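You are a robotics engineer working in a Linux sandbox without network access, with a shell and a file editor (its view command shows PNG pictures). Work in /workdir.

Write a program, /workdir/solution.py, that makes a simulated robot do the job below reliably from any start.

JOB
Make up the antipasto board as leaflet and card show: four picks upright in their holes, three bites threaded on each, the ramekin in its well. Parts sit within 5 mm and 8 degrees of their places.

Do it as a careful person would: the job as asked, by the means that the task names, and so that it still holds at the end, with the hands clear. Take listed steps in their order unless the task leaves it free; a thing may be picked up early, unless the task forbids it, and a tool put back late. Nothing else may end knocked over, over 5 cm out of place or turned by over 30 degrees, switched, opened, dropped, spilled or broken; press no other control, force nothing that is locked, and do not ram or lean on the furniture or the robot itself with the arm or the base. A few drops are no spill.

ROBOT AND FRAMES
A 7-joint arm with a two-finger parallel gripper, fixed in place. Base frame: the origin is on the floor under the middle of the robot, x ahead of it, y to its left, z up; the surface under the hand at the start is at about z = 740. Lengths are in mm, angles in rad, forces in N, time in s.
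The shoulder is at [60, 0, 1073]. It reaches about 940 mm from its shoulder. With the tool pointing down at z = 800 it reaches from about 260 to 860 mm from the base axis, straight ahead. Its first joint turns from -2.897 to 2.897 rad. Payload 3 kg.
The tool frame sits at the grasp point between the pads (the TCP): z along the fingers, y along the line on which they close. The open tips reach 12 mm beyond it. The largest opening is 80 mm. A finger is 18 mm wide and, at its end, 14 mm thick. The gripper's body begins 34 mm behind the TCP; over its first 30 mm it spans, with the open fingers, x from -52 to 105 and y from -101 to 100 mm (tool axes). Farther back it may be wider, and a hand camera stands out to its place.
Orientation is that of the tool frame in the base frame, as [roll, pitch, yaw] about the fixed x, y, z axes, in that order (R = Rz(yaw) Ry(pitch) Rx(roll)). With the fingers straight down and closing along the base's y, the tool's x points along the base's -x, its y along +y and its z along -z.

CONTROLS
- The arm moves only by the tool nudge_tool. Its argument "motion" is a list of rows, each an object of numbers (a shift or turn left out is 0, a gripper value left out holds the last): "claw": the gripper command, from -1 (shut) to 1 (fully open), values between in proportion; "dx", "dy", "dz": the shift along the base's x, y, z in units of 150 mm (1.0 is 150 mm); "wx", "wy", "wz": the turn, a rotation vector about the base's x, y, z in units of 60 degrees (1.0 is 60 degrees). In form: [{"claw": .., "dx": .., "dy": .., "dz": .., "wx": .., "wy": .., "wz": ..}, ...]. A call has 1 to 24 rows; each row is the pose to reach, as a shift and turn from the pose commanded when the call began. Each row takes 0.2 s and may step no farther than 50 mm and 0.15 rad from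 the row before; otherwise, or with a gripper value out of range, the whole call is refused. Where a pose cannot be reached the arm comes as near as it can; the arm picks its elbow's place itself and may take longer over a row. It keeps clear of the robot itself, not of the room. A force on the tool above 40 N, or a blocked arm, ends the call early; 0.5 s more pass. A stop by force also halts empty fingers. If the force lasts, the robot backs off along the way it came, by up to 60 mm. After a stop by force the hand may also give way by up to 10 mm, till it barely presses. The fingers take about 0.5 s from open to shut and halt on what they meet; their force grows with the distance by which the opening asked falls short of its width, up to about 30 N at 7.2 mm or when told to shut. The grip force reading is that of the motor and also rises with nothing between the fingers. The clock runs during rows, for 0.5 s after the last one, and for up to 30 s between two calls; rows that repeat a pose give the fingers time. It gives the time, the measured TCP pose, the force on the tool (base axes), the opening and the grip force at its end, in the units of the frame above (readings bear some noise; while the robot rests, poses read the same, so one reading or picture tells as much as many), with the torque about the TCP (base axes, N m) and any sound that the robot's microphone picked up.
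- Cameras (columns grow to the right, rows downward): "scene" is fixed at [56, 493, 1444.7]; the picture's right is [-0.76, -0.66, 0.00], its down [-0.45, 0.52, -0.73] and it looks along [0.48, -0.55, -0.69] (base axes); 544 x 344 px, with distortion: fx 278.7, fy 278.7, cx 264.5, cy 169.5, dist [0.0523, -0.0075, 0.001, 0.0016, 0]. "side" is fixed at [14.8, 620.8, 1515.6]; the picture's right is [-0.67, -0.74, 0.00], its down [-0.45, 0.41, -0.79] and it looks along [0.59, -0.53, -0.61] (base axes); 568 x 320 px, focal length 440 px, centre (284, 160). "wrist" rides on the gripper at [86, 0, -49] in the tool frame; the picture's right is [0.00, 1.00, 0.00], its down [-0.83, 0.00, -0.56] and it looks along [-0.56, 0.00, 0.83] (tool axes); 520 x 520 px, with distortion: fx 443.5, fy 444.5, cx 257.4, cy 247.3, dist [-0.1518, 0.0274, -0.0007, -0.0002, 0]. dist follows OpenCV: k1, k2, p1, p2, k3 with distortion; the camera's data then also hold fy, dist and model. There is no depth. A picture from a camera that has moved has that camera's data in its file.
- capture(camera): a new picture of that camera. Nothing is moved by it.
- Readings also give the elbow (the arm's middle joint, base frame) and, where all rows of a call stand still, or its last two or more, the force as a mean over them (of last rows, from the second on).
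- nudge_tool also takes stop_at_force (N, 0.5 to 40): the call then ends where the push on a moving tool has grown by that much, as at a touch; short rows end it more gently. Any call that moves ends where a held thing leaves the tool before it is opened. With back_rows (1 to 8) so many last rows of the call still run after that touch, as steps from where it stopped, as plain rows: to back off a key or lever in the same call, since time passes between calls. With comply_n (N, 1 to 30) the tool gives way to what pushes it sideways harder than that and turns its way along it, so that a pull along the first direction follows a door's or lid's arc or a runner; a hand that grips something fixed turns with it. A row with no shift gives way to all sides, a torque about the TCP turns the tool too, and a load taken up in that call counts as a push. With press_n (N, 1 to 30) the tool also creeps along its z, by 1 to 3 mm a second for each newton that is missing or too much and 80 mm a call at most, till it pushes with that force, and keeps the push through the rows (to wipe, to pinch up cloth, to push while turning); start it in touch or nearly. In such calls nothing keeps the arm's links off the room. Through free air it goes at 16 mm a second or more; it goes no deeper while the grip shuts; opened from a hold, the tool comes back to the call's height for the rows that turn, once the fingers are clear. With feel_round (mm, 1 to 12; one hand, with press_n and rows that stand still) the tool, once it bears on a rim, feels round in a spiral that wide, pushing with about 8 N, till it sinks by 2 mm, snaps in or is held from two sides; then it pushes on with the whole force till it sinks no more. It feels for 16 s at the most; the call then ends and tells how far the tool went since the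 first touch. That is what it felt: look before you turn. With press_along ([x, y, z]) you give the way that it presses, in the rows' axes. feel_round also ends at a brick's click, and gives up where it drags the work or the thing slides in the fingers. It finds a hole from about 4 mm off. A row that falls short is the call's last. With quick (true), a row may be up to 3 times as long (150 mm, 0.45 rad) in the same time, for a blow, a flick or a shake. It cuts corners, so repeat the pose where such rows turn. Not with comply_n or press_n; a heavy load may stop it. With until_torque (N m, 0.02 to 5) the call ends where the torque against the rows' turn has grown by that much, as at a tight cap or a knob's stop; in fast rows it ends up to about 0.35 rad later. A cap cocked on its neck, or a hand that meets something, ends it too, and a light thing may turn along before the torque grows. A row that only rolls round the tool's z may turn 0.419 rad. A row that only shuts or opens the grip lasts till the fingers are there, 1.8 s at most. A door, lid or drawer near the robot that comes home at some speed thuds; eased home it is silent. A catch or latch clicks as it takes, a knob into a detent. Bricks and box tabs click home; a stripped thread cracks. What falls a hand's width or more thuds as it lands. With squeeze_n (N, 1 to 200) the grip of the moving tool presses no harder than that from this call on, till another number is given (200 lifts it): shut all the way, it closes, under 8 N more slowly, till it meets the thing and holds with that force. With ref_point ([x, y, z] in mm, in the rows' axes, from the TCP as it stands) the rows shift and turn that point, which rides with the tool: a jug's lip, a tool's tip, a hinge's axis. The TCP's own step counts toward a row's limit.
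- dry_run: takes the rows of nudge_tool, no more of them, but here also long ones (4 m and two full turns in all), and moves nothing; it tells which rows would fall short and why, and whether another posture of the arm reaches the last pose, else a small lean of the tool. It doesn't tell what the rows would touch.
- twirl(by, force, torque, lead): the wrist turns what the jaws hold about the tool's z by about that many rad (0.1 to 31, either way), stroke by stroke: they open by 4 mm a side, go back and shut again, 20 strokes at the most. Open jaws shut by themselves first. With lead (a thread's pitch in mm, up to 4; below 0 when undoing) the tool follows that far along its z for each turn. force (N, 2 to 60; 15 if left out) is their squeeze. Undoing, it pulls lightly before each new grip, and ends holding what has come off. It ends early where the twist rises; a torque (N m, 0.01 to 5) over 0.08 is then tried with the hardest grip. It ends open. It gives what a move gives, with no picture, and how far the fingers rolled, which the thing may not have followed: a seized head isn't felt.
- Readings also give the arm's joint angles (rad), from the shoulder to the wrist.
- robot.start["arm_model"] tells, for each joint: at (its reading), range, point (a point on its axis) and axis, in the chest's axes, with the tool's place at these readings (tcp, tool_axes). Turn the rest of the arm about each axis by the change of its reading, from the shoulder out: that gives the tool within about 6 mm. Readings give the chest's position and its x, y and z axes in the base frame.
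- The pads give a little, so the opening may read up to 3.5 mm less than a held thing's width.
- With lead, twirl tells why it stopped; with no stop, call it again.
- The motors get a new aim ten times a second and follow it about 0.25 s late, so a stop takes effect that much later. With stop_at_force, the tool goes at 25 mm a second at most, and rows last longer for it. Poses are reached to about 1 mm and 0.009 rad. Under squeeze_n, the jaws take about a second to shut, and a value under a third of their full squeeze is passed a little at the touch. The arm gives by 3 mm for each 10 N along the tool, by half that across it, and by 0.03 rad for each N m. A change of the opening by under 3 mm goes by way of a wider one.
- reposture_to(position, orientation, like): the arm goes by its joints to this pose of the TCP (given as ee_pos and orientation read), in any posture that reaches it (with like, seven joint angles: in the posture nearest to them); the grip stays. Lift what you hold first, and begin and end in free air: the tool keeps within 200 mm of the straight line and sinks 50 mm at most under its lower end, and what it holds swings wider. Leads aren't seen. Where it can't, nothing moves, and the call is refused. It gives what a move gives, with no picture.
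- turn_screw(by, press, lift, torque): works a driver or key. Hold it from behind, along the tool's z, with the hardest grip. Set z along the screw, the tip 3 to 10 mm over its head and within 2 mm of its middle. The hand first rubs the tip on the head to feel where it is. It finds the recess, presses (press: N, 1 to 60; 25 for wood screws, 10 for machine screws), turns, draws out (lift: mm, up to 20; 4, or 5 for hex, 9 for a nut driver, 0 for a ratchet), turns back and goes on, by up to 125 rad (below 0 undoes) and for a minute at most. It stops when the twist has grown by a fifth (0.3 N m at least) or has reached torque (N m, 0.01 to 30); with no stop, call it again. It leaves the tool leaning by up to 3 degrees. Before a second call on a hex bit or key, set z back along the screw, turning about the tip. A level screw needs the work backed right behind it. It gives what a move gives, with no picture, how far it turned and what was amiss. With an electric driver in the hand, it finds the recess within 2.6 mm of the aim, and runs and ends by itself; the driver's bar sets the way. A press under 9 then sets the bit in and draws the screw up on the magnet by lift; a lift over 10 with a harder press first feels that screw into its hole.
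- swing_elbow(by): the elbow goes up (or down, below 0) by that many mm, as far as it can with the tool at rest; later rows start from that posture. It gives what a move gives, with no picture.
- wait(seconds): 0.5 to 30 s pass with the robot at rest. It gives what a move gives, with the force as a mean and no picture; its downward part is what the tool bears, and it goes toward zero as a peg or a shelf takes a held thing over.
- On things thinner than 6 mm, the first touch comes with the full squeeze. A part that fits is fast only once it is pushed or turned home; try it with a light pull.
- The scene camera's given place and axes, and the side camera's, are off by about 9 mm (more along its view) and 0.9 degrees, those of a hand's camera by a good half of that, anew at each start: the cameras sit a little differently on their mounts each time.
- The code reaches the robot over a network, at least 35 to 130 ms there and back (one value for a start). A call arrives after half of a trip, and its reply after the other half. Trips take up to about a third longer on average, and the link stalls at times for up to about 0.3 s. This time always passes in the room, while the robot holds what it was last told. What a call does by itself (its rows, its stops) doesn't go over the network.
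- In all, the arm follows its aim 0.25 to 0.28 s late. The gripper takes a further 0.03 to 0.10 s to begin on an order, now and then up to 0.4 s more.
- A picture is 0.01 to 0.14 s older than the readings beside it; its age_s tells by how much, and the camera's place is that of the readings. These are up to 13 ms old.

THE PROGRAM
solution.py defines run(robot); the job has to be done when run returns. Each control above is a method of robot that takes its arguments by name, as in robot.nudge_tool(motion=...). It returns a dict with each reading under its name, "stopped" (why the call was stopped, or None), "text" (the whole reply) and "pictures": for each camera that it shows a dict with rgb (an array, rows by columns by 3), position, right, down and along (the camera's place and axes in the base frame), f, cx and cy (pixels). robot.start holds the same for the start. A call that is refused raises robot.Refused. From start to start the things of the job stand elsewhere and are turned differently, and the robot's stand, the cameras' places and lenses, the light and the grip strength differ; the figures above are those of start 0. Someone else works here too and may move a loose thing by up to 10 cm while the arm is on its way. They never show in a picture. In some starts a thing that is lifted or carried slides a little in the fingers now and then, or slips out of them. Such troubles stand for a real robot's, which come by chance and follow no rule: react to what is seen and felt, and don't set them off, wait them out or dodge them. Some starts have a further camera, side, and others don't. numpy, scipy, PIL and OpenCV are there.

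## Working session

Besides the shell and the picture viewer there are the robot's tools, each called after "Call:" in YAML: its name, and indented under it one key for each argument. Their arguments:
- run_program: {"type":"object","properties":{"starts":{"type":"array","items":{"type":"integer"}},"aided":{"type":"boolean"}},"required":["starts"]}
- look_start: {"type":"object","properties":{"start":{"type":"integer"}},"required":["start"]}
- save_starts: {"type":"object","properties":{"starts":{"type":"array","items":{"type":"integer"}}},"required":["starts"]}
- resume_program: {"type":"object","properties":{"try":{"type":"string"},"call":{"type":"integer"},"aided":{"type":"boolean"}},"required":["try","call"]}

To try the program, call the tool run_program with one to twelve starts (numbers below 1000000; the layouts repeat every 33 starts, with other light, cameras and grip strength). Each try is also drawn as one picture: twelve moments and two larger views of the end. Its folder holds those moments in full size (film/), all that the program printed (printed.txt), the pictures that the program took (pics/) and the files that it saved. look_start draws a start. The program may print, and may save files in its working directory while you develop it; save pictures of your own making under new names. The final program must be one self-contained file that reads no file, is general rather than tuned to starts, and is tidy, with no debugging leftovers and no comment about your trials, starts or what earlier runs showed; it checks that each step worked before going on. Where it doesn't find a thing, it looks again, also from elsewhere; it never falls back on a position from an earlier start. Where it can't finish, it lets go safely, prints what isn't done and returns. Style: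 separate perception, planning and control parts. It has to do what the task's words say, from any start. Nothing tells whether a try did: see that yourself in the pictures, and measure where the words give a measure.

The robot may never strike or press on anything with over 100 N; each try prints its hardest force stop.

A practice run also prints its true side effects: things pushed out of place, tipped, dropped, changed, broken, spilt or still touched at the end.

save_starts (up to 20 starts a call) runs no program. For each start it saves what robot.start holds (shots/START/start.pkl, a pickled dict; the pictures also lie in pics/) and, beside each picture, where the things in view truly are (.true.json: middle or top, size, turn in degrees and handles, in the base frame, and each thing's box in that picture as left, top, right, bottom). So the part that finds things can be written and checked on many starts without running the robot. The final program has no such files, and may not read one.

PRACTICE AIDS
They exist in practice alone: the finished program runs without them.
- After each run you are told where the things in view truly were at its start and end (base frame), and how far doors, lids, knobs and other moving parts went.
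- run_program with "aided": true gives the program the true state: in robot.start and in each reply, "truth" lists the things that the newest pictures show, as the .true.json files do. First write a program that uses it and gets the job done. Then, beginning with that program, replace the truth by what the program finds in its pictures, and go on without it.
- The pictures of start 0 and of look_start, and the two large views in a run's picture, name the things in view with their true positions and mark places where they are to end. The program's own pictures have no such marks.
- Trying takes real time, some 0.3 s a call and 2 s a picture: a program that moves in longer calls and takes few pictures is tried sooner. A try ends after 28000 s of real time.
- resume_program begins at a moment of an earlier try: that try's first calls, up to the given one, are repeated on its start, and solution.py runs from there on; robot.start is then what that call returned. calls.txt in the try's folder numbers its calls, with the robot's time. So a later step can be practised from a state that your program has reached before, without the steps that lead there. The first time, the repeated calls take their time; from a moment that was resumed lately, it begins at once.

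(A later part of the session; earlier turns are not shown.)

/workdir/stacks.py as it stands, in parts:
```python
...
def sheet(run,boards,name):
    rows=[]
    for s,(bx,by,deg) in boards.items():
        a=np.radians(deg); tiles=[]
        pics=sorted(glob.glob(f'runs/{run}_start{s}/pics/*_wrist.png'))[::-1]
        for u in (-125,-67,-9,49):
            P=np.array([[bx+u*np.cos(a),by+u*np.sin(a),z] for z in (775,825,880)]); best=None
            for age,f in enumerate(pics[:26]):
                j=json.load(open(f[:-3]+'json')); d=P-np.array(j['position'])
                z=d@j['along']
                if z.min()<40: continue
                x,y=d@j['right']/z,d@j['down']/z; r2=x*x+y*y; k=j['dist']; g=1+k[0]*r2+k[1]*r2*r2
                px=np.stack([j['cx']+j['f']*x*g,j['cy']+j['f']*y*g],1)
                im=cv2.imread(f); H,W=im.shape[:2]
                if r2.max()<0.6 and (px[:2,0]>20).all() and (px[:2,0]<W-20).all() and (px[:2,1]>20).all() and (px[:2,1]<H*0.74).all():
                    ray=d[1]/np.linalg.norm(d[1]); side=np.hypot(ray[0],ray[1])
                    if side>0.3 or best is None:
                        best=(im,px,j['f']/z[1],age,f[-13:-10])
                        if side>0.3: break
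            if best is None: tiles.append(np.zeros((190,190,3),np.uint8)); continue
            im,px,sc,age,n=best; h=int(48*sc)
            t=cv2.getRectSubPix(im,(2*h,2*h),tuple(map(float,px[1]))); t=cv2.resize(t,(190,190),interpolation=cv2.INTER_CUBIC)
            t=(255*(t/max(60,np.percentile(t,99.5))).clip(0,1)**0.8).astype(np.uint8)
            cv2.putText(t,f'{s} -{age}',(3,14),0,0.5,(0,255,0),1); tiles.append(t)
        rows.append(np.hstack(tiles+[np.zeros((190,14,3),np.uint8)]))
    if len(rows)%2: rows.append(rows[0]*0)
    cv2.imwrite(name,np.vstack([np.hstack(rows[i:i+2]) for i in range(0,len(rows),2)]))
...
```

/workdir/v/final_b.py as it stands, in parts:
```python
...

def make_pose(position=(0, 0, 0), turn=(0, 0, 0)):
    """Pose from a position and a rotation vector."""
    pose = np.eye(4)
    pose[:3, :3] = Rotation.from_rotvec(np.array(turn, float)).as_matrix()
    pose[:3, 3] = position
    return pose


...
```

View /workdir/v/st.png

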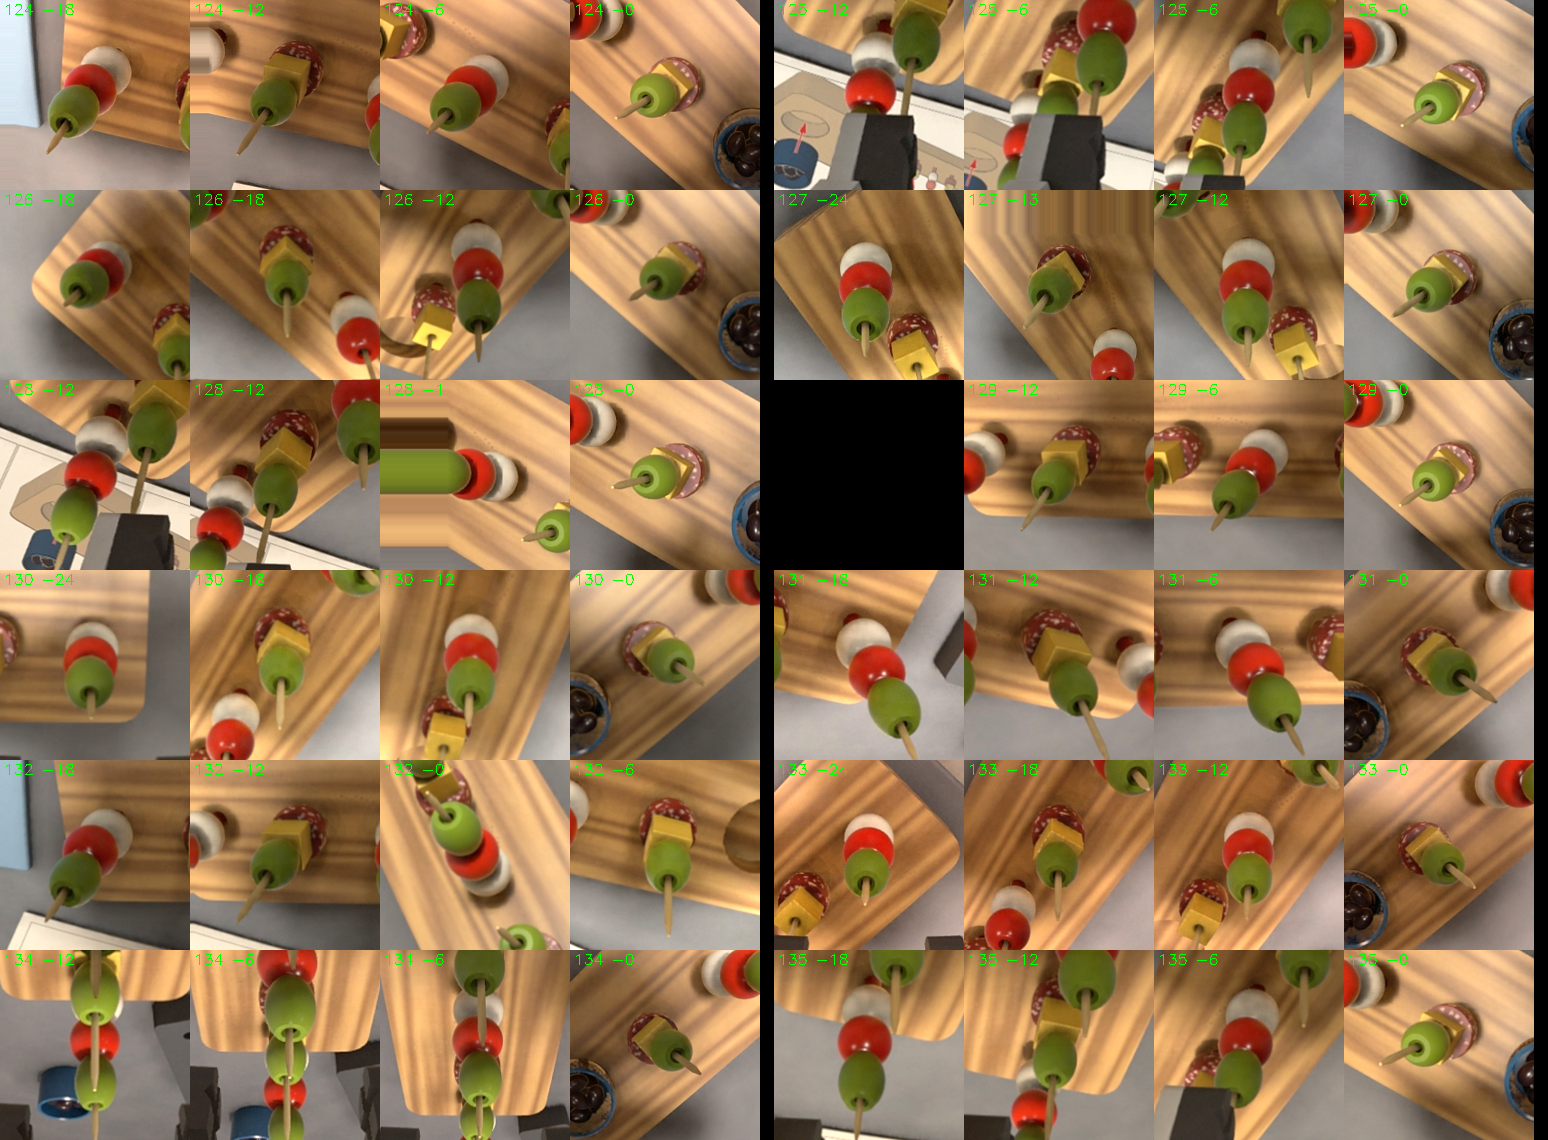

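View /workdir/runs/040_start129/film.png

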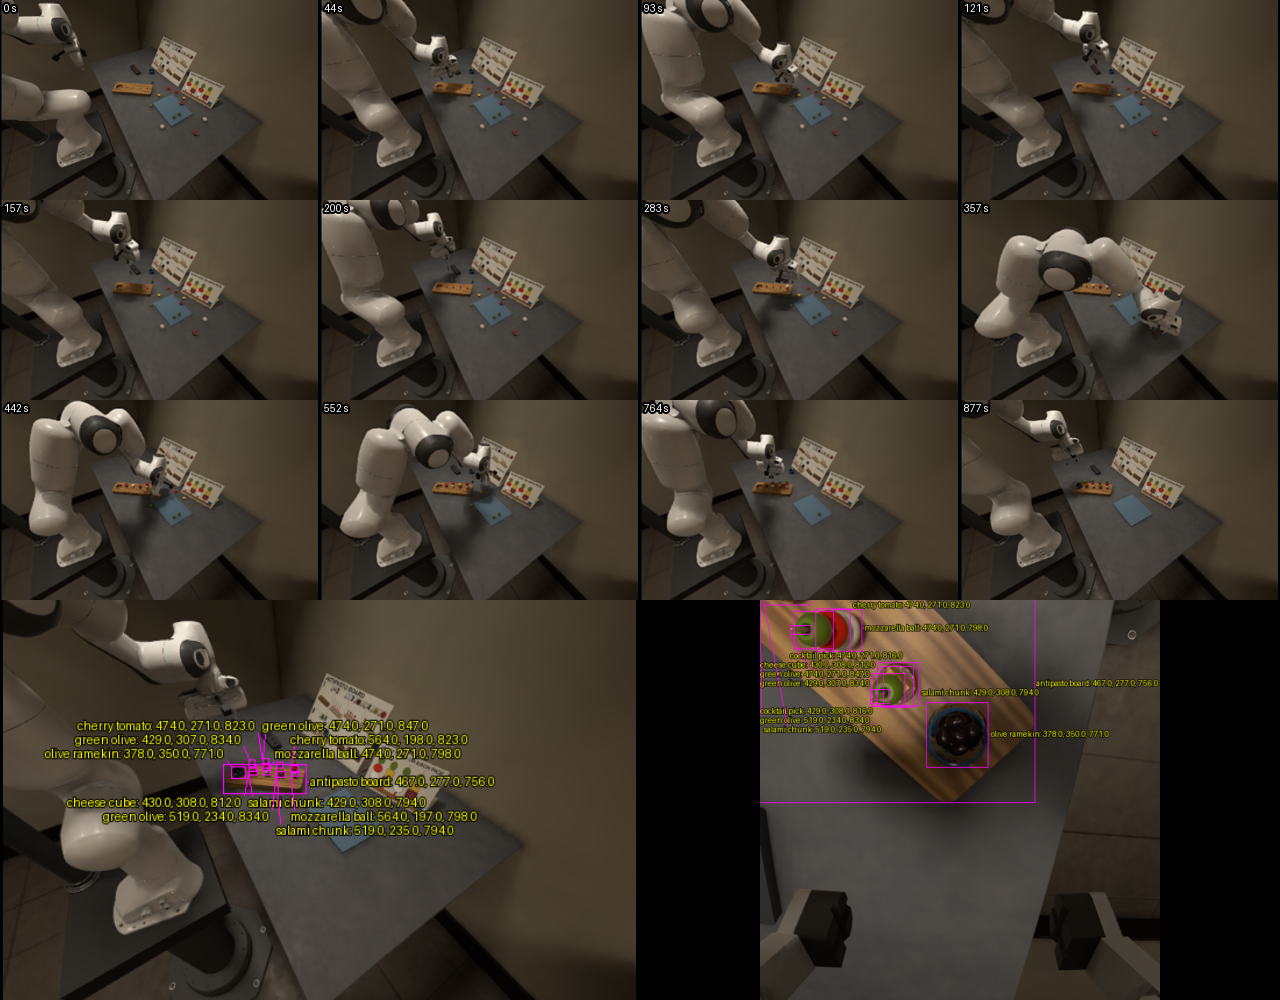

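View /workdir/runs/040_start134/film.png

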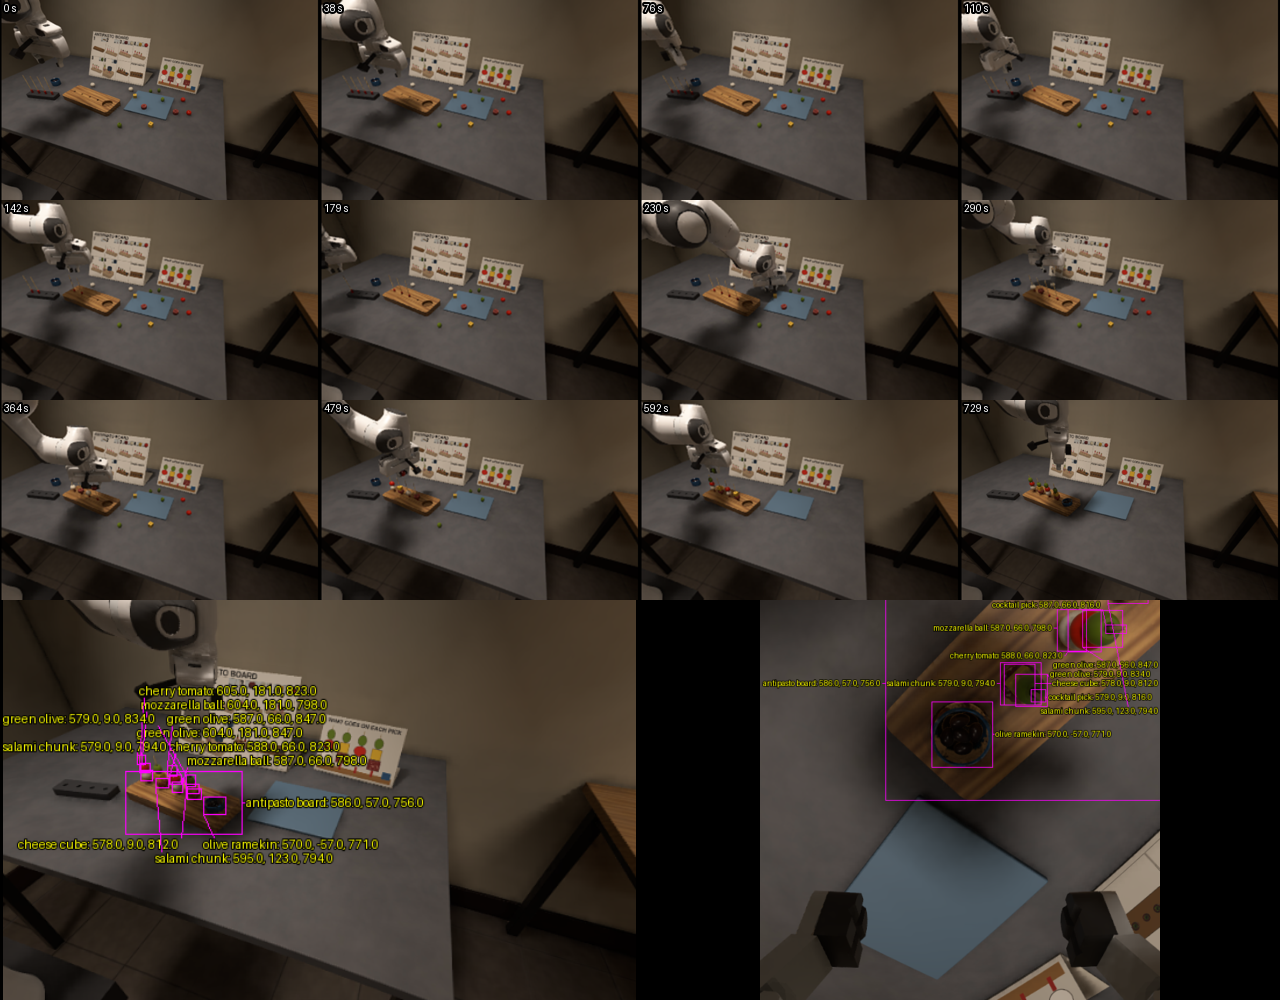

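```bash
cd /workdir && ls runs/040_start129 runs/040_start129/film; ls runs/040_start129/pics | tail -8
```

```text
runs/040_start129:
calls.txt
film
film.png
pics
printed.txt
solution.py

runs/040_start129/film:
00_0s.png
01_44s.png
02_93s.png
03_121s.png
04_157s.png
05_200s.png
06_283s.png
07_357s.png
08_442s.png
09_552s.png
10_764s.png
11_877s.png
440_wrist.json
440_wrist.png
444_wrist.json
444_wrist.png
447_wrist.json
447_wrist.png
453_wrist.json
453_wrist.png
```

```bash
cd /workdir && python3 - <<'E'
import cv2,numpy as np,glob,json
def crops(run,s,P,n=6):
    out=[]
    for age,f in enumerate(sorted(glob.glob(f'runs/{run}_start{s}/pics/*_wrist.png'))[::-1][:34]):
        j=json.load(open(f[:-3]+'json')); d=np.array(P)-np.array(j['position']); z=d@j['along']
        if z<40: continue
        x,y=d@j['right']/z,d@j['down']/z; r2=x*x+y*y; k=j['dist']; g=1+k[0]*r2+k[1]*r2*r2
        px=(j['cx']+j['f']*x*g,j['cy']+j['f']*y*g); im=cv2.imread(f); H,W=im.shape[:2]
        if r2<0.7 and 5<px[0]<W-5 and 5<px[1]<H-5:
            h=int(60*j['f']/z); t=cv2.resize(cv2.getRectSubPix(im,(2*h,2*h),tuple(map(float,px))),(260,260),interpolation=cv2.INTER_CUBIC)
            cv2.putText(t,f'{s} -{age}',(3,14),0,0.5,(0,255,0),1); out.append(t)
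    out=(out+[np.zeros((260,260,3),np.uint8)]*n)[:n]
    return np.hstack(out)
a=crops('040',129,(564,198,835)); b=crops('040',134,(596,123,820))
def end(s,box):
    im=cv2.imread(sorted(glob.glob(f'runs/040_start{s}/film/*.png'))[-1]); H,W=im.shape[:2]
    x0,y0,x1,y1=[int(v*k) for v,k in zip(box,(W,H,W,H))]
    t=cv2.resize(im[y0:y1,x0:x1],(780,400),interpolation=cv2.INTER_CUBIC); return (255*(t/t.max())**0.7).astype(np.uint8)
cv2.imwrite('v/m.png',np.vstack([a,b,np.hstack([end(129,(.33,.35,.52,.5)),end(134,(.17,.36,.41,.6))])]))
E
```

```text
(no output)
```

View /workdir/v/m.png

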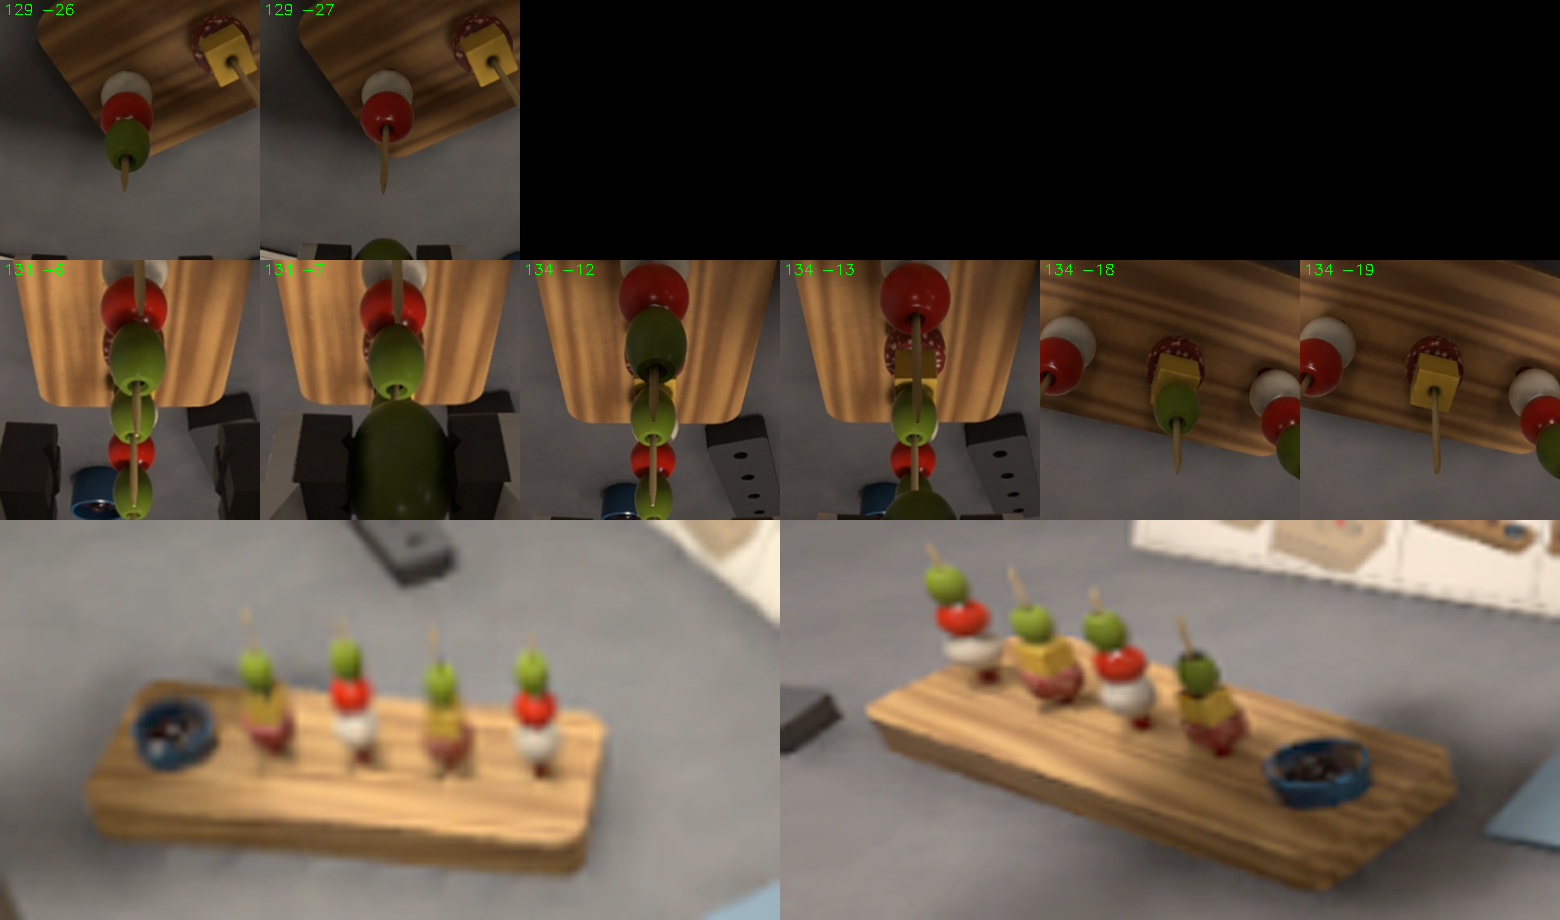

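Call:
run_program:
  starts: [136,137,138,139,140,141,142,143,144,145,146,147]

```text
start 136: the program ran to its end; ended at 890 s after 424 calls; force stops 0; side effects: none; picture: runs/041_start136/film.png
truly, at the start (base frame, mm): antipasto board middle [543.0, 223.0, 756.0], turned 170.0 degrees; cocktail pick middle [664.0, 548.0, 812.0], turned -111.0 degrees; cocktail pick middle [649.0, 511.0, 812.0], turned -111.0 degrees; cocktail pick middle [635.0, 474.0, 812.0], turned -111.0 degrees; cocktail pick middle [621.0, 437.0, 812.0], turned -111.0 degrees; olive ramekin middle [526.0, 470.0, 757.0], turned 163.0 degrees; mozzarella ball middle [520.0, 90.0, 752.0], turned 74.0 degrees; cherry tomato middle [589.0, 57.0, 752.0], turned 146.0 degrees; green olive middle [590.0, -294.0, 752.0], turned -141.0 degrees; salami chunk middle [516.0, -222.0, 753.0], turned 159.0 degrees; cheese cube middle [576.0, -28.0, 760.0], turned 168.0 degrees; green olive middle [720.0, 80.0, 752.0], turned 73.0 degrees; mozzarella ball middle [362.0, -106.0, 752.0], turned 83.0 degrees; cherry tomato middle [676.0, -38.0, 762.0], turned 18.0 degrees; green olive middle [756.0, -184.0, 752.0], turned -78.0 degrees; salami chunk middle [660.0, -306.0, 748.0], turned 18.0 degrees
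truly, at the end (base frame, mm): antipasto board middle [543.0, 223.0, 756.0], turned 170.0 degrees; cocktail pick middle [495.0, 232.0, 816.0], turned -17.0 degrees; cocktail pick middle [609.0, 211.0, 816.0], turned -176.0 degrees; cocktail pick middle [552.0, 222.0, 816.0], turned 132.0 degrees; cocktail pick middle [666.0, 200.0, 816.0], turned -125.0 degrees; olive ramekin middle [430.0, 244.0, 771.0], turned 117.0 degrees; mozzarella ball middle [553.0, 221.0, 798.0], turned -88.0 degrees; cherry tomato middle [666.0, 200.0, 823.0], turned 135.0 degrees; green olive middle [666.0, 201.0, 847.0], turned -136.0 degrees; salami chunk middle [610.0, 211.0, 794.0], turned -119.0 degrees; cheese cube middle [494.0, 232.0, 812.0], turned 172.0 degrees; green olive middle [494.0, 232.0, 834.0], turned 123.0 degrees; mozzarella ball middle [667.0, 200.0, 798.0], turned -120.0 degrees; cherry tomato middle [552.0, 222.0, 823.0], turned -152.0 degrees; green olive middle [609.0, 211.0, 834.0], turned -74.0 degrees; salami chunk middle [495.0, 233.0, 794.0], turned -176.0 degrees
pick 3: the pick is not where it was
mozzarella on pick 1: the mozzarella does not lie as it was measured
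salami on pick 4: the arm was stopped on its way (stopped in row 24: the held thing left the tool; the commanded pose is now the measured one)
The board is made up.

start 137: the program ran to its end; ended at 765 s after 380 calls; force stops 0; side effects: none; picture: runs/041_start137/film.png
truly, at the start (base frame, mm): antipasto board middle [545.0, 75.0, 756.0], turned 155.0 degrees; cocktail pick middle [498.0, 459.0, 812.0], turned -112.0 degrees; cocktail pick middle [483.0, 422.0, 812.0], turned -112.0 degrees; cocktail pick middle [468.0, 385.0, 812.0], turned -112.0 degrees; cocktail pick middle [453.0, 348.0, 812.0], turned -112.0 degrees; olive ramekin middle [677.0, 417.0, 757.0], turned -93.0 degrees; mozzarella ball middle [761.0, -324.0, 752.0], turned 131.0 degrees; cherry tomato middle [762.0, -180.0, 752.0], turned -96.0 degrees; green olive middle [612.0, -187.0, 762.0], turned -161.0 degrees; salami chunk middle [562.0, -389.0, 748.0], turned -122.0 degrees; cheese cube middle [493.0, -231.0, 750.0], turned 5.0 degrees; green olive middle [694.0, -309.0, 762.0], turned 46.0 degrees; mozzarella ball middle [696.0, -258.0, 762.0], turned 132.0 degrees; cherry tomato middle [689.0, -118.0, 762.0], turned -60.0 degrees; green olive middle [378.0, -136.0, 752.0], turned -72.0 degrees; salami chunk middle [634.0, -417.0, 748.0], turned -76.0 degrees
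truly, at the end (base frame, mm): antipasto board middle [545.0, 75.0, 756.0], turned 155.0 degrees; cocktail pick middle [500.0, 96.0, 816.0], turned 135.0 degrees; cocktail pick middle [553.0, 72.0, 816.0], turned 138.0 degrees; cocktail pick middle [605.0, 46.0, 816.0], turned 140.0 degrees; cocktail pick middle [658.0, 22.0, 816.0], turned 55.0 degrees; olive ramekin middle [442.0, 125.0, 771.0], turned -158.0 degrees; mozzarella ball middle [553.0, 72.0, 798.0], turned 136.0 degrees; cherry tomato middle [657.0, 22.0, 823.0], turned -76.0 degrees; green olive middle [606.0, 47.0, 834.0], turned 145.0 degrees; salami chunk middle [605.0, 46.0, 794.0], turned -12.0 degrees; cheese cube middle [605.0, 46.0, 812.0], turned 64.0 degrees; green olive middle [500.0, 96.0, 834.0], turned 94.0 degrees; mozzarella ball middle [657.0, 22.0, 798.0], turned 77.0 degrees; cherry tomato middle [553.0, 72.0, 823.0], turned -114.0 degrees; green olive middle [553.0, 71.0, 847.0], turned -112.0 degrees; salami chunk middle [501.0, 96.0, 794.0], turned 63.0 degrees
tomato on pick 3: the fingers met something beside the tomato
The board is made up.

start 138: the program ran to its end; ended at 762 s after 367 calls; force stops 0; side effects: none; picture: runs/041_start138/film.png
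truly, at the start (base frame, mm): antipasto board middle [283.0, 508.0, 756.0], turned 51.0 degrees; cocktail pick middle [-54.0, 788.0, 812.0], turned -15.0 degrees; cocktail pick middle [-15.0, 778.0, 812.0], turned -15.0 degrees; cocktail pick middle [23.0, 767.0, 812.0], turned -15.0 degrees; cocktail pick middle [62.0, 757.0, 812.0], turned -15.0 degrees; olive ramekin middle [266.0, 726.0, 757.0], turned 127.0 degrees; mozzarella ball middle [210.0, 789.0, 752.0], turned -111.0 degrees; cherry tomato middle [724.0, 419.0, 752.0], turned 84.0 degrees; green olive middle [663.0, 531.0, 750.0], turned 121.0 degrees; salami chunk middle [412.0, 235.0, 748.0], turned -88.0 degrees; cheese cube middle [345.0, 372.0, 750.0], turned -109.0 degrees; green olive middle [446.0, 344.0, 752.0], turned -20.0 degrees; mozzarella ball middle [497.0, 206.0, 752.0], turned 113.0 degrees; cherry tomato middle [506.0, 532.0, 762.0], turned -119.0 degrees; green olive middle [687.0, 315.0, 752.0], turned -38.0 degrees; salami chunk middle [584.0, 535.0, 758.0], turned -149.0 degrees
truly, at the end (base frame, mm): antipasto board middle [283.0, 508.0, 756.0], turned 51.0 degrees; cocktail pick middle [205.0, 410.0, 816.0], turned -153.0 degrees; cocktail pick middle [277.0, 501.0, 816.0], turned 42.0 degrees; cocktail pick middle [241.0, 456.0, 816.0], turned 42.0 degrees; cocktail pick middle [314.0, 546.0, 816.0], turned 43.0 degrees; olive ramekin middle [355.0, 598.0, 771.0], turned 36.0 degrees; mozzarella ball middle [278.0, 501.0, 798.0], turned 105.0 degrees; cherry tomato middle [205.0, 411.0, 823.0], turned 61.0 degrees; green olive middle [314.0, 546.0, 834.0], turned 97.0 degrees; salami chunk middle [241.0, 456.0, 794.0], turned -67.0 degrees; cheese cube middle [241.0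, 456.0, 812.0], turned -129.0 degrees; green olive middle [206.0, 410.0, 847.0], turned 46.0 degrees; mozzarella ball middle [205.0, 410.0, 798.0], turned 119.0 degrees; cherry tomato middle [278.0, 500.0, 823.0], turned -158.0 degrees; green olive middle [240.0, 456.0, 834.0], turned -77.0 degrees; salami chunk middle [314.0, 546.0, 794.0], turned -173.0 degrees
The board is made up.

start 139: the program ran to its end; ended at 894 s after 409 calls; force stops 0; side effects: none; picture: runs/041_start139/film.png
truly, at the start (base frame, mm): antipasto board middle [604.0, 158.0, 756.0], turned -96.0 degrees; cocktail pick middle [453.0, 424.0, 812.0], turned -78.0 degrees; cocktail pick middle [462.0, 385.0, 812.0], turned -78.0 degrees; cocktail pick middle [470.0, 346.0, 812.0], turned -78.0 degrees; cocktail pick middle [478.0, 307.0, 812.0], turned -78.0 degrees; olive ramekin middle [622.0, 499.0, 757.0], turned -70.0 degrees; mozzarella ball middle [459.0, 109.0, 752.0], turned 62.0 degrees; cherry tomato middle [626.0, -239.0, 762.0], turned 163.0 degrees; green olive middle [379.0, -70.0, 752.0], turned -97.0 degrees; salami chunk middle [541.0, -300.0, 748.0], turned 147.0 degrees; cheese cube middle [485.0, -280.0, 750.0], turned 71.0 degrees; green olive middle [508.0, -182.0, 750.0], turned 100.0 degrees; mozzarella ball middle [535.0, -103.0, 762.0], turned -22.0 degrees; cherry tomato middle [760.0, -272.0, 752.0], turned -44.0 degrees; green olive middle [562.0, -237.0, 762.0], turned 128.0 degrees; salami chunk middle [403.0, -293.0, 748.0], turned 59.0 degrees
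truly, at the end (base frame, mm): antipasto board middle [604.0, 158.0, 756.0], turned -96.0 degrees; cocktail pick middle [599.0, 109.0, 816.0], turned 153.0 degrees; cocktail pick middle [605.0, 167.0, 816.0], turned -177.0 degrees; cocktail pick middle [610.0, 224.0, 816.0], turned -10.0 degrees; cocktail pick middle [616.0, 282.0, 816.0], turned -121.0 degrees; olive ramekin middle [593.0, 43.0, 771.0], turned -97.0 degrees; mozzarella ball middle [616.0, 282.0, 798.0], turned 41.0 degrees; cherry tomato middle [605.0, 166.0, 823.0], turned 171.0 degrees; green olive middle [599.0, 109.0, 834.0], turned -177.0 degrees; salami chunk middle [599.0, 109.0, 794.0], turned 66.0 degrees; cheese cube middle [610.0, 224.0, 812.0], turned 84.0 degrees; green olive middle [604.0, 167.0, 847.0], turned -143.0 degrees; mozzarella ball middle [605.0, 166.0, 798.0], turned 63.0 degrees; cherry tomato middle [615.0, 282.0, 823.0], turned -50.0 degrees; green olive middle [610.0, 224.0, 834.0], turned 122.0 degrees; salami chunk middle [610.0, 225.0, 794.0], turned 143.0 degrees
olive on pick 2: the olive does not lie as it was measured
The board is made up.

start 140: the program ran to its end; ended at 754 s after 370 calls; force stops 0; side effects: none; picture: runs/041_start140/film.png
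truly, at the start (base frame, mm): antipasto board middle [681.0, 91.0, 756.0], turned -115.0 degrees; cocktail pick middle [588.0, 448.0, 812.0], turned -74.0 degrees; cocktail pick middle [599.0, 410.0, 812.0], turned -74.0 degrees; cocktail pick middle [609.0, 371.0, 812.0], turned -74.0 degrees; cocktail pick middle [620.0, 332.0, 812.0], turned -74.0 degrees; olive ramekin middle [766.0, 352.0, 757.0], turned 58.0 degrees; mozzarella ball middle [749.0, -180.0, 762.0], turned 35.0 degrees; cherry tomato middle [665.0, -213.0, 762.0], turned 19.0 degrees; green olive middle [449.0, -23.0, 752.0], turned -174.0 degrees; salami chunk middle [832.0, -266.0, 748.0], turned -120.0 degrees; cheese cube middle [628.0, -299.0, 760.0], turned -132.0 degrees; green olive middle [812.0, -344.0, 752.0], turned 12.0 degrees; mozzarella ball middle [729.0, -240.0, 762.0], turned 39.0 degrees; cherry tomato middle [648.0, -378.0, 752.0], turned -162.0 degrees; green olive middle [487.0, -237.0, 752.0], turned 20.0 degrees; salami chunk middle [587.0, -188.0, 758.0], turned 109.0 degrees
truly, at the end (base frame, mm): antipasto board middle [681.0, 91.0, 756.0], turned -115.0 degrees; cocktail pick middle [660.0, 46.0, 816.0], turned -19.0 degrees; cocktail pick middle [685.0, 99.0, 816.0], turned 162.0 degrees; cocktail pick middle [709.0, 151.0, 816.0], turned -2.0 degrees; cocktail pick middle [733.0, 205.0, 816.0], turned 174.0 degrees; olive ramekin middle [632.0, -13.0, 771.0], turned -143.0 degrees; mozzarella ball middle [734.0, 205.0, 798.0], turned 135.0 degrees; cherry tomato middle [684.0, 99.0, 823.0], turned 9.0 degrees; green olive middle [734.0, 205.0, 847.0], turned 86.0 degrees; salami chunk middle [660.0, 47.0, 794.0], turned -70.0 degrees; cheese cube middle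 [659.0, 47.0, 812.0], turned -115.0 degrees; green olive middle [660.0, 46.0, 834.0], turned 93.0 degrees; mozzarella ball middle [684.0, 99.0, 798.0], turned -16.0 degrees; cherry tomato middle [734.0, 204.0, 823.0], turned -92.0 degrees; green olive middle [685.0, 98.0, 847.0], turned 41.0 degrees; salami chunk middle [709.0, 152.0, 794.0], turned -140.0 degrees
The board is made up.

start 141: the program ran to its end; ended at 893 s after 430 calls; force stops 0; side effects: none; picture: runs/041_start141/film.png
truly, at the start (base frame, mm): antipasto board middle [364.0, 512.0, 756.0], turned 43.0 degrees; cocktail pick middle [182.0, 744.0, 812.0], turned -29.0 degrees; cocktail pick middle [217.0, 725.0, 812.0], turned -29.0 degrees; cocktail pick middle [252.0, 706.0, 812.0], turned -29.0 degrees; cocktail pick middle [287.0, 686.0, 812.0], turned -29.0 degrees; olive ramekin middle [425.0, 778.0, 757.0], turned 155.0 degrees; mozzarella ball middle [549.0, 169.0, 752.0], turned -59.0 degrees; cherry tomato middle [524.0, 264.0, 752.0], turned -58.0 degrees; green olive middle [663.0, 424.0, 762.0], turned 89.0 degrees; salami chunk middle [468.0, 369.0, 748.0], turned 46.0 degrees; cheese cube middle [615.0, 374.0, 760.0], turned -1.0 degrees; green olive middle [519.0, 514.0, 752.0], turned -70.0 degrees; mozzarella ball middle [734.0, 232.0, 752.0], turned -174.0 degrees; cherry tomato middle [597.0, 251.0, 752.0], turned 106.0 degrees; green olive middle [587.0, 512.0, 750.0], turned 41.0 degrees; salami chunk middle [836.0, 227.0, 748.0], turned 62.0 degrees
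truly, at the end (base frame, mm): antipasto board middle [364.0, 512.0, 756.0], turned 43.0 degrees; cocktail pick middle [357.0, 506.0, 816.0], turned 34.0 degrees; cocktail pick middle [400.0, 546.0, 816.0], turned -131.0 degrees; cocktail pick middle [273.0, 427.0, 816.0], turned -172.0 degrees; cocktail pick middle [315.0, 466.0, 816.0], turned -59.0 degrees; olive ramekin middle [448.0, 590.0, 771.0], turned -86.0 degrees; mozzarella ball middle [273.0, 427.0, 798.0], turned -61.0 degrees; cherry tomato middle [272.0, 428.0, 823.0], turned -90.0 degrees; green olive middle [316.0, 466.0, 834.0], turned 71.0 degrees; salami chunk middle [315.0, 467.0, 794.0], turned -2.0 degrees; cheese cube middle [314.0, 466.0, 812.0], turned -47.0 degrees; green olive middle [273.0, 427.0, 847.0], turned -118.0 degrees; mozzarella ball middle [358.0, 505.0, 798.0], turned 155.0 degrees; cherry tomato middle [357.0, 507.0, 823.0], turned 98.0 degrees; green olive middle [400.0, 545.0, 834.0], turned 8.0 degrees; salami chunk middle [399.0, 545.0, 794.0], turned 104.0 degrees
pick 2: the arm was stopped on its way (stopped in row 15: the held thing left the tool; the commanded pose is now the measured one)
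olive on pick 2: the arm was stopped on its way (stopped in row 13: the held thing left the tool; the commanded pose is now the measured one)
The board is made up.

start 142: the program ran to its end; ended at 859 s after 429 calls; force stops 0; side effects: none; picture: runs/041_start142/film.png
truly, at the start (base frame, mm): antipasto board middle [569.0, 70.0, 756.0], turned 8.0 degrees; cocktail pick middle [507.0, 380.0, 812.0], turned -80.0 degrees; cocktail pick middle [514.0, 341.0, 812.0], turned -80.0 degrees; cocktail pick middle [522.0, 301.0, 812.0], turned -80.0 degrees; cocktail pick middle [529.0, 262.0, 812.0], turned -80.0 degrees; olive ramekin middle [753.0, 289.0, 757.0], turned 62.0 degrees; mozzarella ball middle [852.0, -271.0, 752.0], turned -90.0 degrees; cherry tomato middle [823.0, -169.0, 752.0], turned 13.0 degrees; green olive middle [640.0, -52.0, 752.0], turned 137.0 degrees; salami chunk middle [641.0, -321.0, 758.0], turned 42.0 degrees; cheese cube middle [805.0, -240.0, 750.0], turned -45.0 degrees; green olive middle [520.0, -258.0, 752.0], turned -8.0 degrees; mozzarella ball middle [454.0, -108.0, 752.0], turned -79.0 degrees; cherry tomato middle [746.0, -369.0, 752.0], turned 123.0 degrees; green olive middle [755.0, -142.0, 762.0], turned -80.0 degrees; salami chunk middle [545.0, -78.0, 748.0], turned 154.0 degrees
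truly, at the end (base frame, mm): antipasto board middle [569.0, 70.0, 756.0], turned 8.0 degrees; cocktail pick middle [618.0, 77.0, 816.0], turned 166.0 degrees; cocktail pick middle [503.0, 60.0, 816.0], turned -14.0 degrees; cocktail pick middle [560.0, 69.0, 816.0], turned 169.0 degrees; cocktail pick middle [445.0, 52.0, 816.0], turned 167.0 degrees; olive ramekin middle [684.0, 87.0, 771.0], turned -138.0 degrees; mozzarella ball middle [560.0, 69.0, 798.0], turned 53.0 degrees; cherry tomato middle [561.0, 70.0, 823.0], turned -38.0 degrees; green olive middle [502.0, 60.0, 834.0], turned 76.0 degrees; salami chunk middle [618.0, 77.0, 794.0], turned 150.0 degrees; cheese cube middle [617.0, 76.0, 812.0], turned 8.0 degrees; green olive middle [445.0, 52.0, 847.0], turned 90.0 degrees; mozzarella ball middle [445.0, 53.0, 798.0], turned -57.0 degrees; cherry tomato middle [445.0, 53.0, 823.0], turned -95.0 degrees; green olive middle [560.0, 69.0, 847.0], turned -133.0 degrees; salami chunk middle [503.0, 60.0, 794.0], turned 132.0 degrees
salami on pick 2: the arm was stopped on its way (stopped in row 20: the held thing left the tool; the commanded pose is now the measured one)
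olive on pick 2: the arm was stopped on its way (stopped in row 15: the held thing left the tool; the commanded pose is now the measured one)
The board is made up.

start 143: the program ran to its end; ended at 905 s after 442 calls; force stops 0; side effects: none; picture: runs/041_start143/film.png
truly, at the start (base frame, mm): antipasto board middle [574.0, 127.0, 756.0], turned -6.0 degrees; cocktail pick middle [687.0, 456.0, 812.0], turned -75.0 degrees; cocktail pick middle [698.0, 418.0, 812.0], turned -75.0 degrees; cocktail pick middle [708.0, 379.0, 812.0], turned -75.0 degrees; cocktail pick middle [719.0, 340.0, 812.0], turned -75.0 degrees; olive ramekin middle [489.0, 347.0, 757.0], turned -136.0 degrees; mozzarella ball middle [753.0, -296.0, 752.0], turned 160.0 degrees; cherry tomato middle [599.0, -313.0, 752.0], turned -4.0 degrees; green olive middle [419.0, -201.0, 752.0], turned -68.0 degrees; salami chunk middle [681.0, -87.0, 758.0], turned 43.0 degrees; cheese cube middle [474.0, -127.0, 750.0], turned 174.0 degrees; green olive middle [760.0, -232.0, 752.0], turned 134.0 degrees; mozzarella ball middle [755.0, -173.0, 752.0], turned 100.0 degrees; cherry tomato middle [628.0, -94.0, 762.0], turned 81.0 degrees; green olive middle [465.0, -310.0, 752.0], turned 4.0 degrees; salami chunk middle [601.0, -262.0, 758.0], turned -116.0 degrees
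truly, at the end (base frame, mm): antipasto board middle [574.0, 127.0, 756.0], turned -6.0 degrees; cocktail pick middle [623.0, 122.0, 816.0], turned 166.0 degrees; cocktail pick middle [565.0, 127.0, 816.0], turned 167.0 degrees; cocktail pick middle [507.0, 133.0, 816.0], turned 170.0 degrees; cocktail pick middle [449.0, 138.0, 816.0], turned -175.0 degrees; olive ramekin middle [689.0, 115.0, 771.0], turned -69.0 degrees; mozzarella ball middle [564.0, 127.0, 798.0], turned 140.0 degrees; cherry tomato middle [450.0, 139.0, 823.0], turned 139.0 degrees; green olive middle [623.0, 122.0, 834.0], turned -73.0 degrees; salami chunk middle [623.0, 122.0, 794.0], turned -8.0 degrees; cheese cube middle [506.0, 132.0, 812.0], turned 175.0 degrees; green olive middle [508.0, 133.0, 834.0], turned 143.0 degrees; mozzarella ball middle [450.0, 139.0, 798.0], turned -10.0 degrees; cherry tomato middle [566.0, 127.0, 823.0], turned 151.0 degrees; green olive middle [565.0, 127.0, 847.0], turned 86.0 degrees; salami chunk middle [508.0, 133.0, 794.0], turned -167.0 degrees
tomato on pick 3: the tomato does not lie as it was measured
cheese on pick 4: the arm was stopped on its way (stopped in row 7: the held thing left the tool; the commanded pose is now the measured one)
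cheese on pick 4: the arm was stopped on its way (stopped in row 7: the held thing left the tool; the commanded pose is now the measured one)
cheese on pick 4: the arm was stopped on its way (stopped in row 7: the held thing left the tool; the commanded pose is now the measured one)
olive on pick 1: the arm was stopped on its way (stopped in row 16: the held thing left the tool; the commanded pose is now the measured one)
The board is made up.

start 144: the program ran to its end; ended at 804 s after 390 calls; force stops 0; side effects: none; picture: runs/041_start144/film.png
truly, at the start (base frame, mm): antipasto board middle [583.0, -232.0, 756.0], turned 142.0 degrees; cocktail pick middle [891.0, -191.0, 812.0], turned -153.0 degrees; cocktail pick middle [856.0, -209.0, 812.0], turned -153.0 degrees; cocktail pick middle [820.0, -227.0, 812.0], turned -153.0 degrees; cocktail pick middle [784.0, -245.0, 812.0], turned -153.0 degrees; olive ramekin middle [641.0, 24.0, 757.0], turned 99.0 degrees; mozzarella ball middle [538.0, -360.0, 752.0], turned 67.0 degrees; cherry tomato middle [214.0, -463.0, 752.0], turned 57.0 degrees; green olive middle [502.0, -496.0, 752.0], turned 55.0 degrees; salami chunk middle [368.0, -305.0, 748.0], turned -69.0 degrees; cheese cube middle [397.0, -509.0, 760.0], turned -140.0 degrees; green olive middle [260.0, -743.0, 752.0], turned -83.0 degrees; mozzarella ball middle [242.0, -687.0, 752.0], turned 54.0 degrees; cherry tomato middle [501.0, -406.0, 752.0], turned 37.0 degrees; green olive middle [411.0, -586.0, 762.0], turned -63.0 degrees; salami chunk middle [483.0, -637.0, 754.0], turned -86.0 degrees
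truly, at the end (base frame, mm): antipasto board middle [583.0, -232.0, 756.0], turned 142.0 degrees; cocktail pick middle [544.0, -201.0, 816.0], turned -108.0 degrees; cocktail pick middle [590.0, -237.0, 816.0], turned 40.0 degrees; cocktail pick middle [636.0, -273.0, 816.0], turned 131.0 degrees; cocktail pick middle [681.0, -309.0, 816.0], turned -152.0 degrees; olive ramekin middle [493.0, -161.0, 771.0], turned -119.0 degrees; mozzarella ball middle [590.0, -237.0, 798.0], turned -48.0 degrees; cherry tomato middle [681.0, -309.0, 823.0], turned 139.0 degrees; green olive middle [681.0, -308.0, 847.0], turned 15.0 degrees; salami chunk middle [636.0, -273.0, 794.0], turned -32.0 degrees; cheese cube middle [544.0, -201.0, 812.0], turned -38.0 degrees; green olive middle [591.0, -237.0, 847.0], turned -105.0 degrees; mozzarella ball middle [681.0, -309.0, 798.0], turned 121.0 degrees; cherry tomato middle [590.0, -237.0, 823.0], turned 58.0 degrees; green olive middle [636.0, -273.0, 834.0], turned -101.0 degrees; salami chunk middle [544.0, -201.0, 794.0], turned 17.0 degrees
mozzarella on pick 1: the fingers shut to 0.0 mm, which is not a mozzarella
The board is made up.

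start 145: the program ran to its end; ended at 761 s after 366 calls; force stops 0; side effects: none; picture: runs/041_start145/film.png
truly, at the start (base frame, mm): antipasto board middle [602.0, 71.0, 756.0], turned -177.0 degrees; cocktail pick middle [683.0, 361.0, 812.0], turned -99.0 degrees; cocktail pick middle [677.0, 321.0, 812.0], turned -99.0 degrees; cocktail pick middle [670.0, 282.0, 812.0], turned -99.0 degrees; cocktail pick middle [664.0, 242.0, 812.0], turned -99.0 degrees; olive ramekin middle [446.0, 277.0, 757.0], turned 95.0 degrees; mozzarella ball middle [664.0, -49.0, 752.0], turned 56.0 degrees; cherry tomato middle [707.0, -266.0, 762.0], turned -49.0 degrees; green olive middle [608.0, -300.0, 762.0], turned 52.0 degrees; salami chunk middle [652.0, -373.0, 748.0], turned -100.0 degrees; cheese cube middle [734.0, -197.0, 760.0], turned -105.0 degrees; green olive middle [817.0, -190.0, 752.0], turned -134.0 degrees; mozzarella ball middle [838.0, -103.0, 752.0], turned 60.0 degrees; cherry tomato middle [500.0, -248.0, 752.0], turned -39.0 degrees; green olive middle [465.0, -106.0, 752.0], turned 73.0 degrees; salami chunk middle [763.0, -101.0, 758.0], turned -43.0 degrees
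truly, at the end (base frame, mm): antipasto board middle [602.0, 71.0, 756.0], turned -177.0 degrees; cocktail pick middle [552.0, 69.0, 816.0], turned -43.0 degrees; cocktail pick middle [611.0, 72.0, 816.0], turned -23.0 degrees; cocktail pick middle [727.0, 77.0, 816.0], turned -138.0 degrees; cocktail pick middle [668.0, 74.0, 816.0], turned -40.0 degrees; olive ramekin middle [487.0, 67.0, 771.0], turned -124.0 degrees; mozzarella ball middle [728.0, 77.0, 798.0], turned -62.0 degrees; cherry tomato middle [726.0, 76.0, 823.0], turned 58.0 degrees; green olive middle [669.0, 74.0, 834.0], turned 54.0 degrees; salami chunk middle [553.0, 69.0, 794.0], turned 156.0 degrees; cheese cube middle [668.0, 74.0, 812.0], turned 3.0 degrees; green olive middle [610.0, 71.0, 847.0], turned -177.0 degrees; mozzarella ball middle [611.0, 72.0, 798.0], turned 125.0 degrees; cherry tomato middle [611.0, 71.0, 823.0], turned 38.0 degrees; green olive middle [727.0, 77.0, 847.0], turned -104.0 degrees; salami chunk middle [668.0, 74.0, 794.0], turned 49.0 degrees
The board is made up.

start 146: the program ran to its end; ended at 831 s after 412 calls; force stops 0; side effects: none; picture: runs/041_start146/film.png
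truly, at the start (base frame, mm): antipasto board middle [569.0, 117.0, 756.0], turned 86.0 degrees; cocktail pick middle [556.0, 441.0, 812.0], turned -98.0 degrees; cocktail pick middle [551.0, 402.0, 812.0], turned -98.0 degrees; cocktail pick middle [546.0, 362.0, 812.0], turned -98.0 degrees; cocktail pick middle [541.0, 322.0, 812.0], turned -98.0 degrees; olive ramekin middle [633.0, 342.0, 757.0], turned -161.0 degrees; mozzarella ball middle [701.0, -302.0, 762.0], turned 3.0 degrees; cherry tomato middle [447.0, -307.0, 752.0], turned -148.0 degrees; green olive middle [508.0, -221.0, 750.0], turned -88.0 degrees; salami chunk middle [772.0, -129.0, 748.0], turned -159.0 degrees; cheese cube middle [678.0, 31.0, 750.0], turned 151.0 degrees; green olive middle [677.0, -58.0, 752.0], turned -119.0 degrees; mozzarella ball middle [572.0, -192.0, 762.0], turned 88.0 degrees; cherry tomato middle [654.0, -293.0, 762.0], turned -90.0 degrees; green olive middle [634.0, -246.0, 762.0], turned 102.0 degrees; salami chunk middle [408.0, -248.0, 748.0], turned 19.0 degrees
truly, at the end (base frame, mm): antipasto board middle [569.0, 117.0, 756.0], turned 86.0 degrees; cocktail pick middle [573.0, 165.0, 816.0], turned 167.0 degrees; cocktail pick middle [569.0, 108.0, 816.0], turned -38.0 degrees; cocktail pick middle [564.0, 50.0, 816.0], turned -30.0 degrees; cocktail pick middle [560.0, -8.0, 816.0], turned -159.0 degrees; olive ramekin middle [579.0, 231.0, 771.0], turned 84.0 degrees; mozzarella ball middle [560.0, -8.0, 798.0], turned 52.0 degrees; cherry tomato middle [560.0, -9.0, 823.0], turned -152.0 degrees; green olive middle [564.0, 50.0, 834.0], turned 174.0 degrees; salami chunk middle [573.0, 165.0, 794.0], turned -158.0 degrees; cheese cube middle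 [563.0, 50.0, 812.0], turned -5.0 degrees; green olive middle [573.0, 166.0, 834.0], turned 147.0 degrees; mozzarella ball middle [569.0, 109.0, 798.0], turned 135.0 degrees; cherry tomato middle [569.0, 107.0, 823.0], turned 25.0 degrees; green olive middle [569.0, 108.0, 847.0], turned 143.0 degrees; salami chunk middle [565.0, 50.0, 794.0], turned -26.0 degrees
mozzarella on pick 1: the arm was stopped on its way (stopped in row 10: the held thing left the tool; the commanded pose is now the measured one)
mozzarella on pick 1: the arm was stopped on its way (stopped in row 7: the held thing left the tool; the commanded pose is now the measured one)
salami on pick 4: the salami does not lie as it was measured
The board is made up.

start 147: the program ran to its end; ended at 870 s after 425 calls; force stops 0; side effects: none; picture: runs/041_start147/film.png
truly, at the start (base frame, mm): antipasto board middle [484.0, 34.0, 756.0], turned -17.0 degrees; cocktail pick middle [535.0, 303.0, 812.0], turned -88.0 degrees; cocktail pick middle [537.0, 263.0, 812.0], turned -88.0 degrees; cocktail pick middle [539.0, 223.0, 812.0], turned -88.0 degrees; cocktail pick middle [540.0, 183.0, 812.0], turned -88.0 degrees; olive ramekin middle [508.0, 499.0, 757.0], turned -27.0 degrees; mozzarella ball middle [642.0, -466.0, 752.0], turned 125.0 degrees; cherry tomato middle [600.0, -335.0, 762.0], turned -60.0 degrees; green olive middle [655.0, -124.0, 752.0], turned -155.0 degrees; salami chunk middle [567.0, -412.0, 748.0], turned 139.0 degrees; cheese cube middle [706.0, -105.0, 750.0], turned -177.0 degrees; green olive middle [547.0, -217.0, 762.0], turned -173.0 degrees; mozzarella ball middle [758.0, -239.0, 752.0], turned 126.0 degrees; cherry tomato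 middle [350.0, -300.0, 752.0], turned 154.0 degrees; green olive middle [713.0, 23.0, 752.0], turned -107.0 degrees; salami chunk middle [675.0, -352.0, 758.0], turned -3.0 degrees
truly, at the end (base frame, mm): antipasto board middle [484.0, 34.0, 756.0], turned -17.0 degrees; cocktail pick middle [364.0, 70.0, 816.0], turned -119.0 degrees; cocktail pick middle [531.0, 20.0, 816.0], turned -27.0 degrees; cocktail pick middle [475.0, 37.0, 816.0], turned 156.0 degrees; cocktail pick middle [420.0, 54.0, 816.0], turned -10.0 degrees; olive ramekin middle [594.0, 1.0, 771.0], turned -170.0 degrees; mozzarella ball middle [475.0, 36.0, 798.0], turned -45.0 degrees; cherry tomato middle [476.0, 37.0, 823.0], turned -76.0 degrees; green olive middle [364.0, 70.0, 847.0], turned 128.0 degrees; salami chunk middle [421.0, 54.0, 794.0], turned -88.0 degrees; cheese cube middle [419.0, 53.0, 812.0], turned 72.0 degrees; green olive middle [530.0, 19.0, 834.0], turned -85.0 degrees; mozzarella ball middle [365.0, 70.0, 798.0], turned 94.0 degrees; cherry tomato middle [364.0, 71.0, 823.0], turned -118.0 degrees; green olive middle [475.0, 36.0, 847.0], turned -64.0 degrees; salami chunk middle [530.0, 20.0, 794.0], turned 100.0 degrees
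mozzarella on pick 1: the mozzarella does not lie as it was measured
The board is made up.
```

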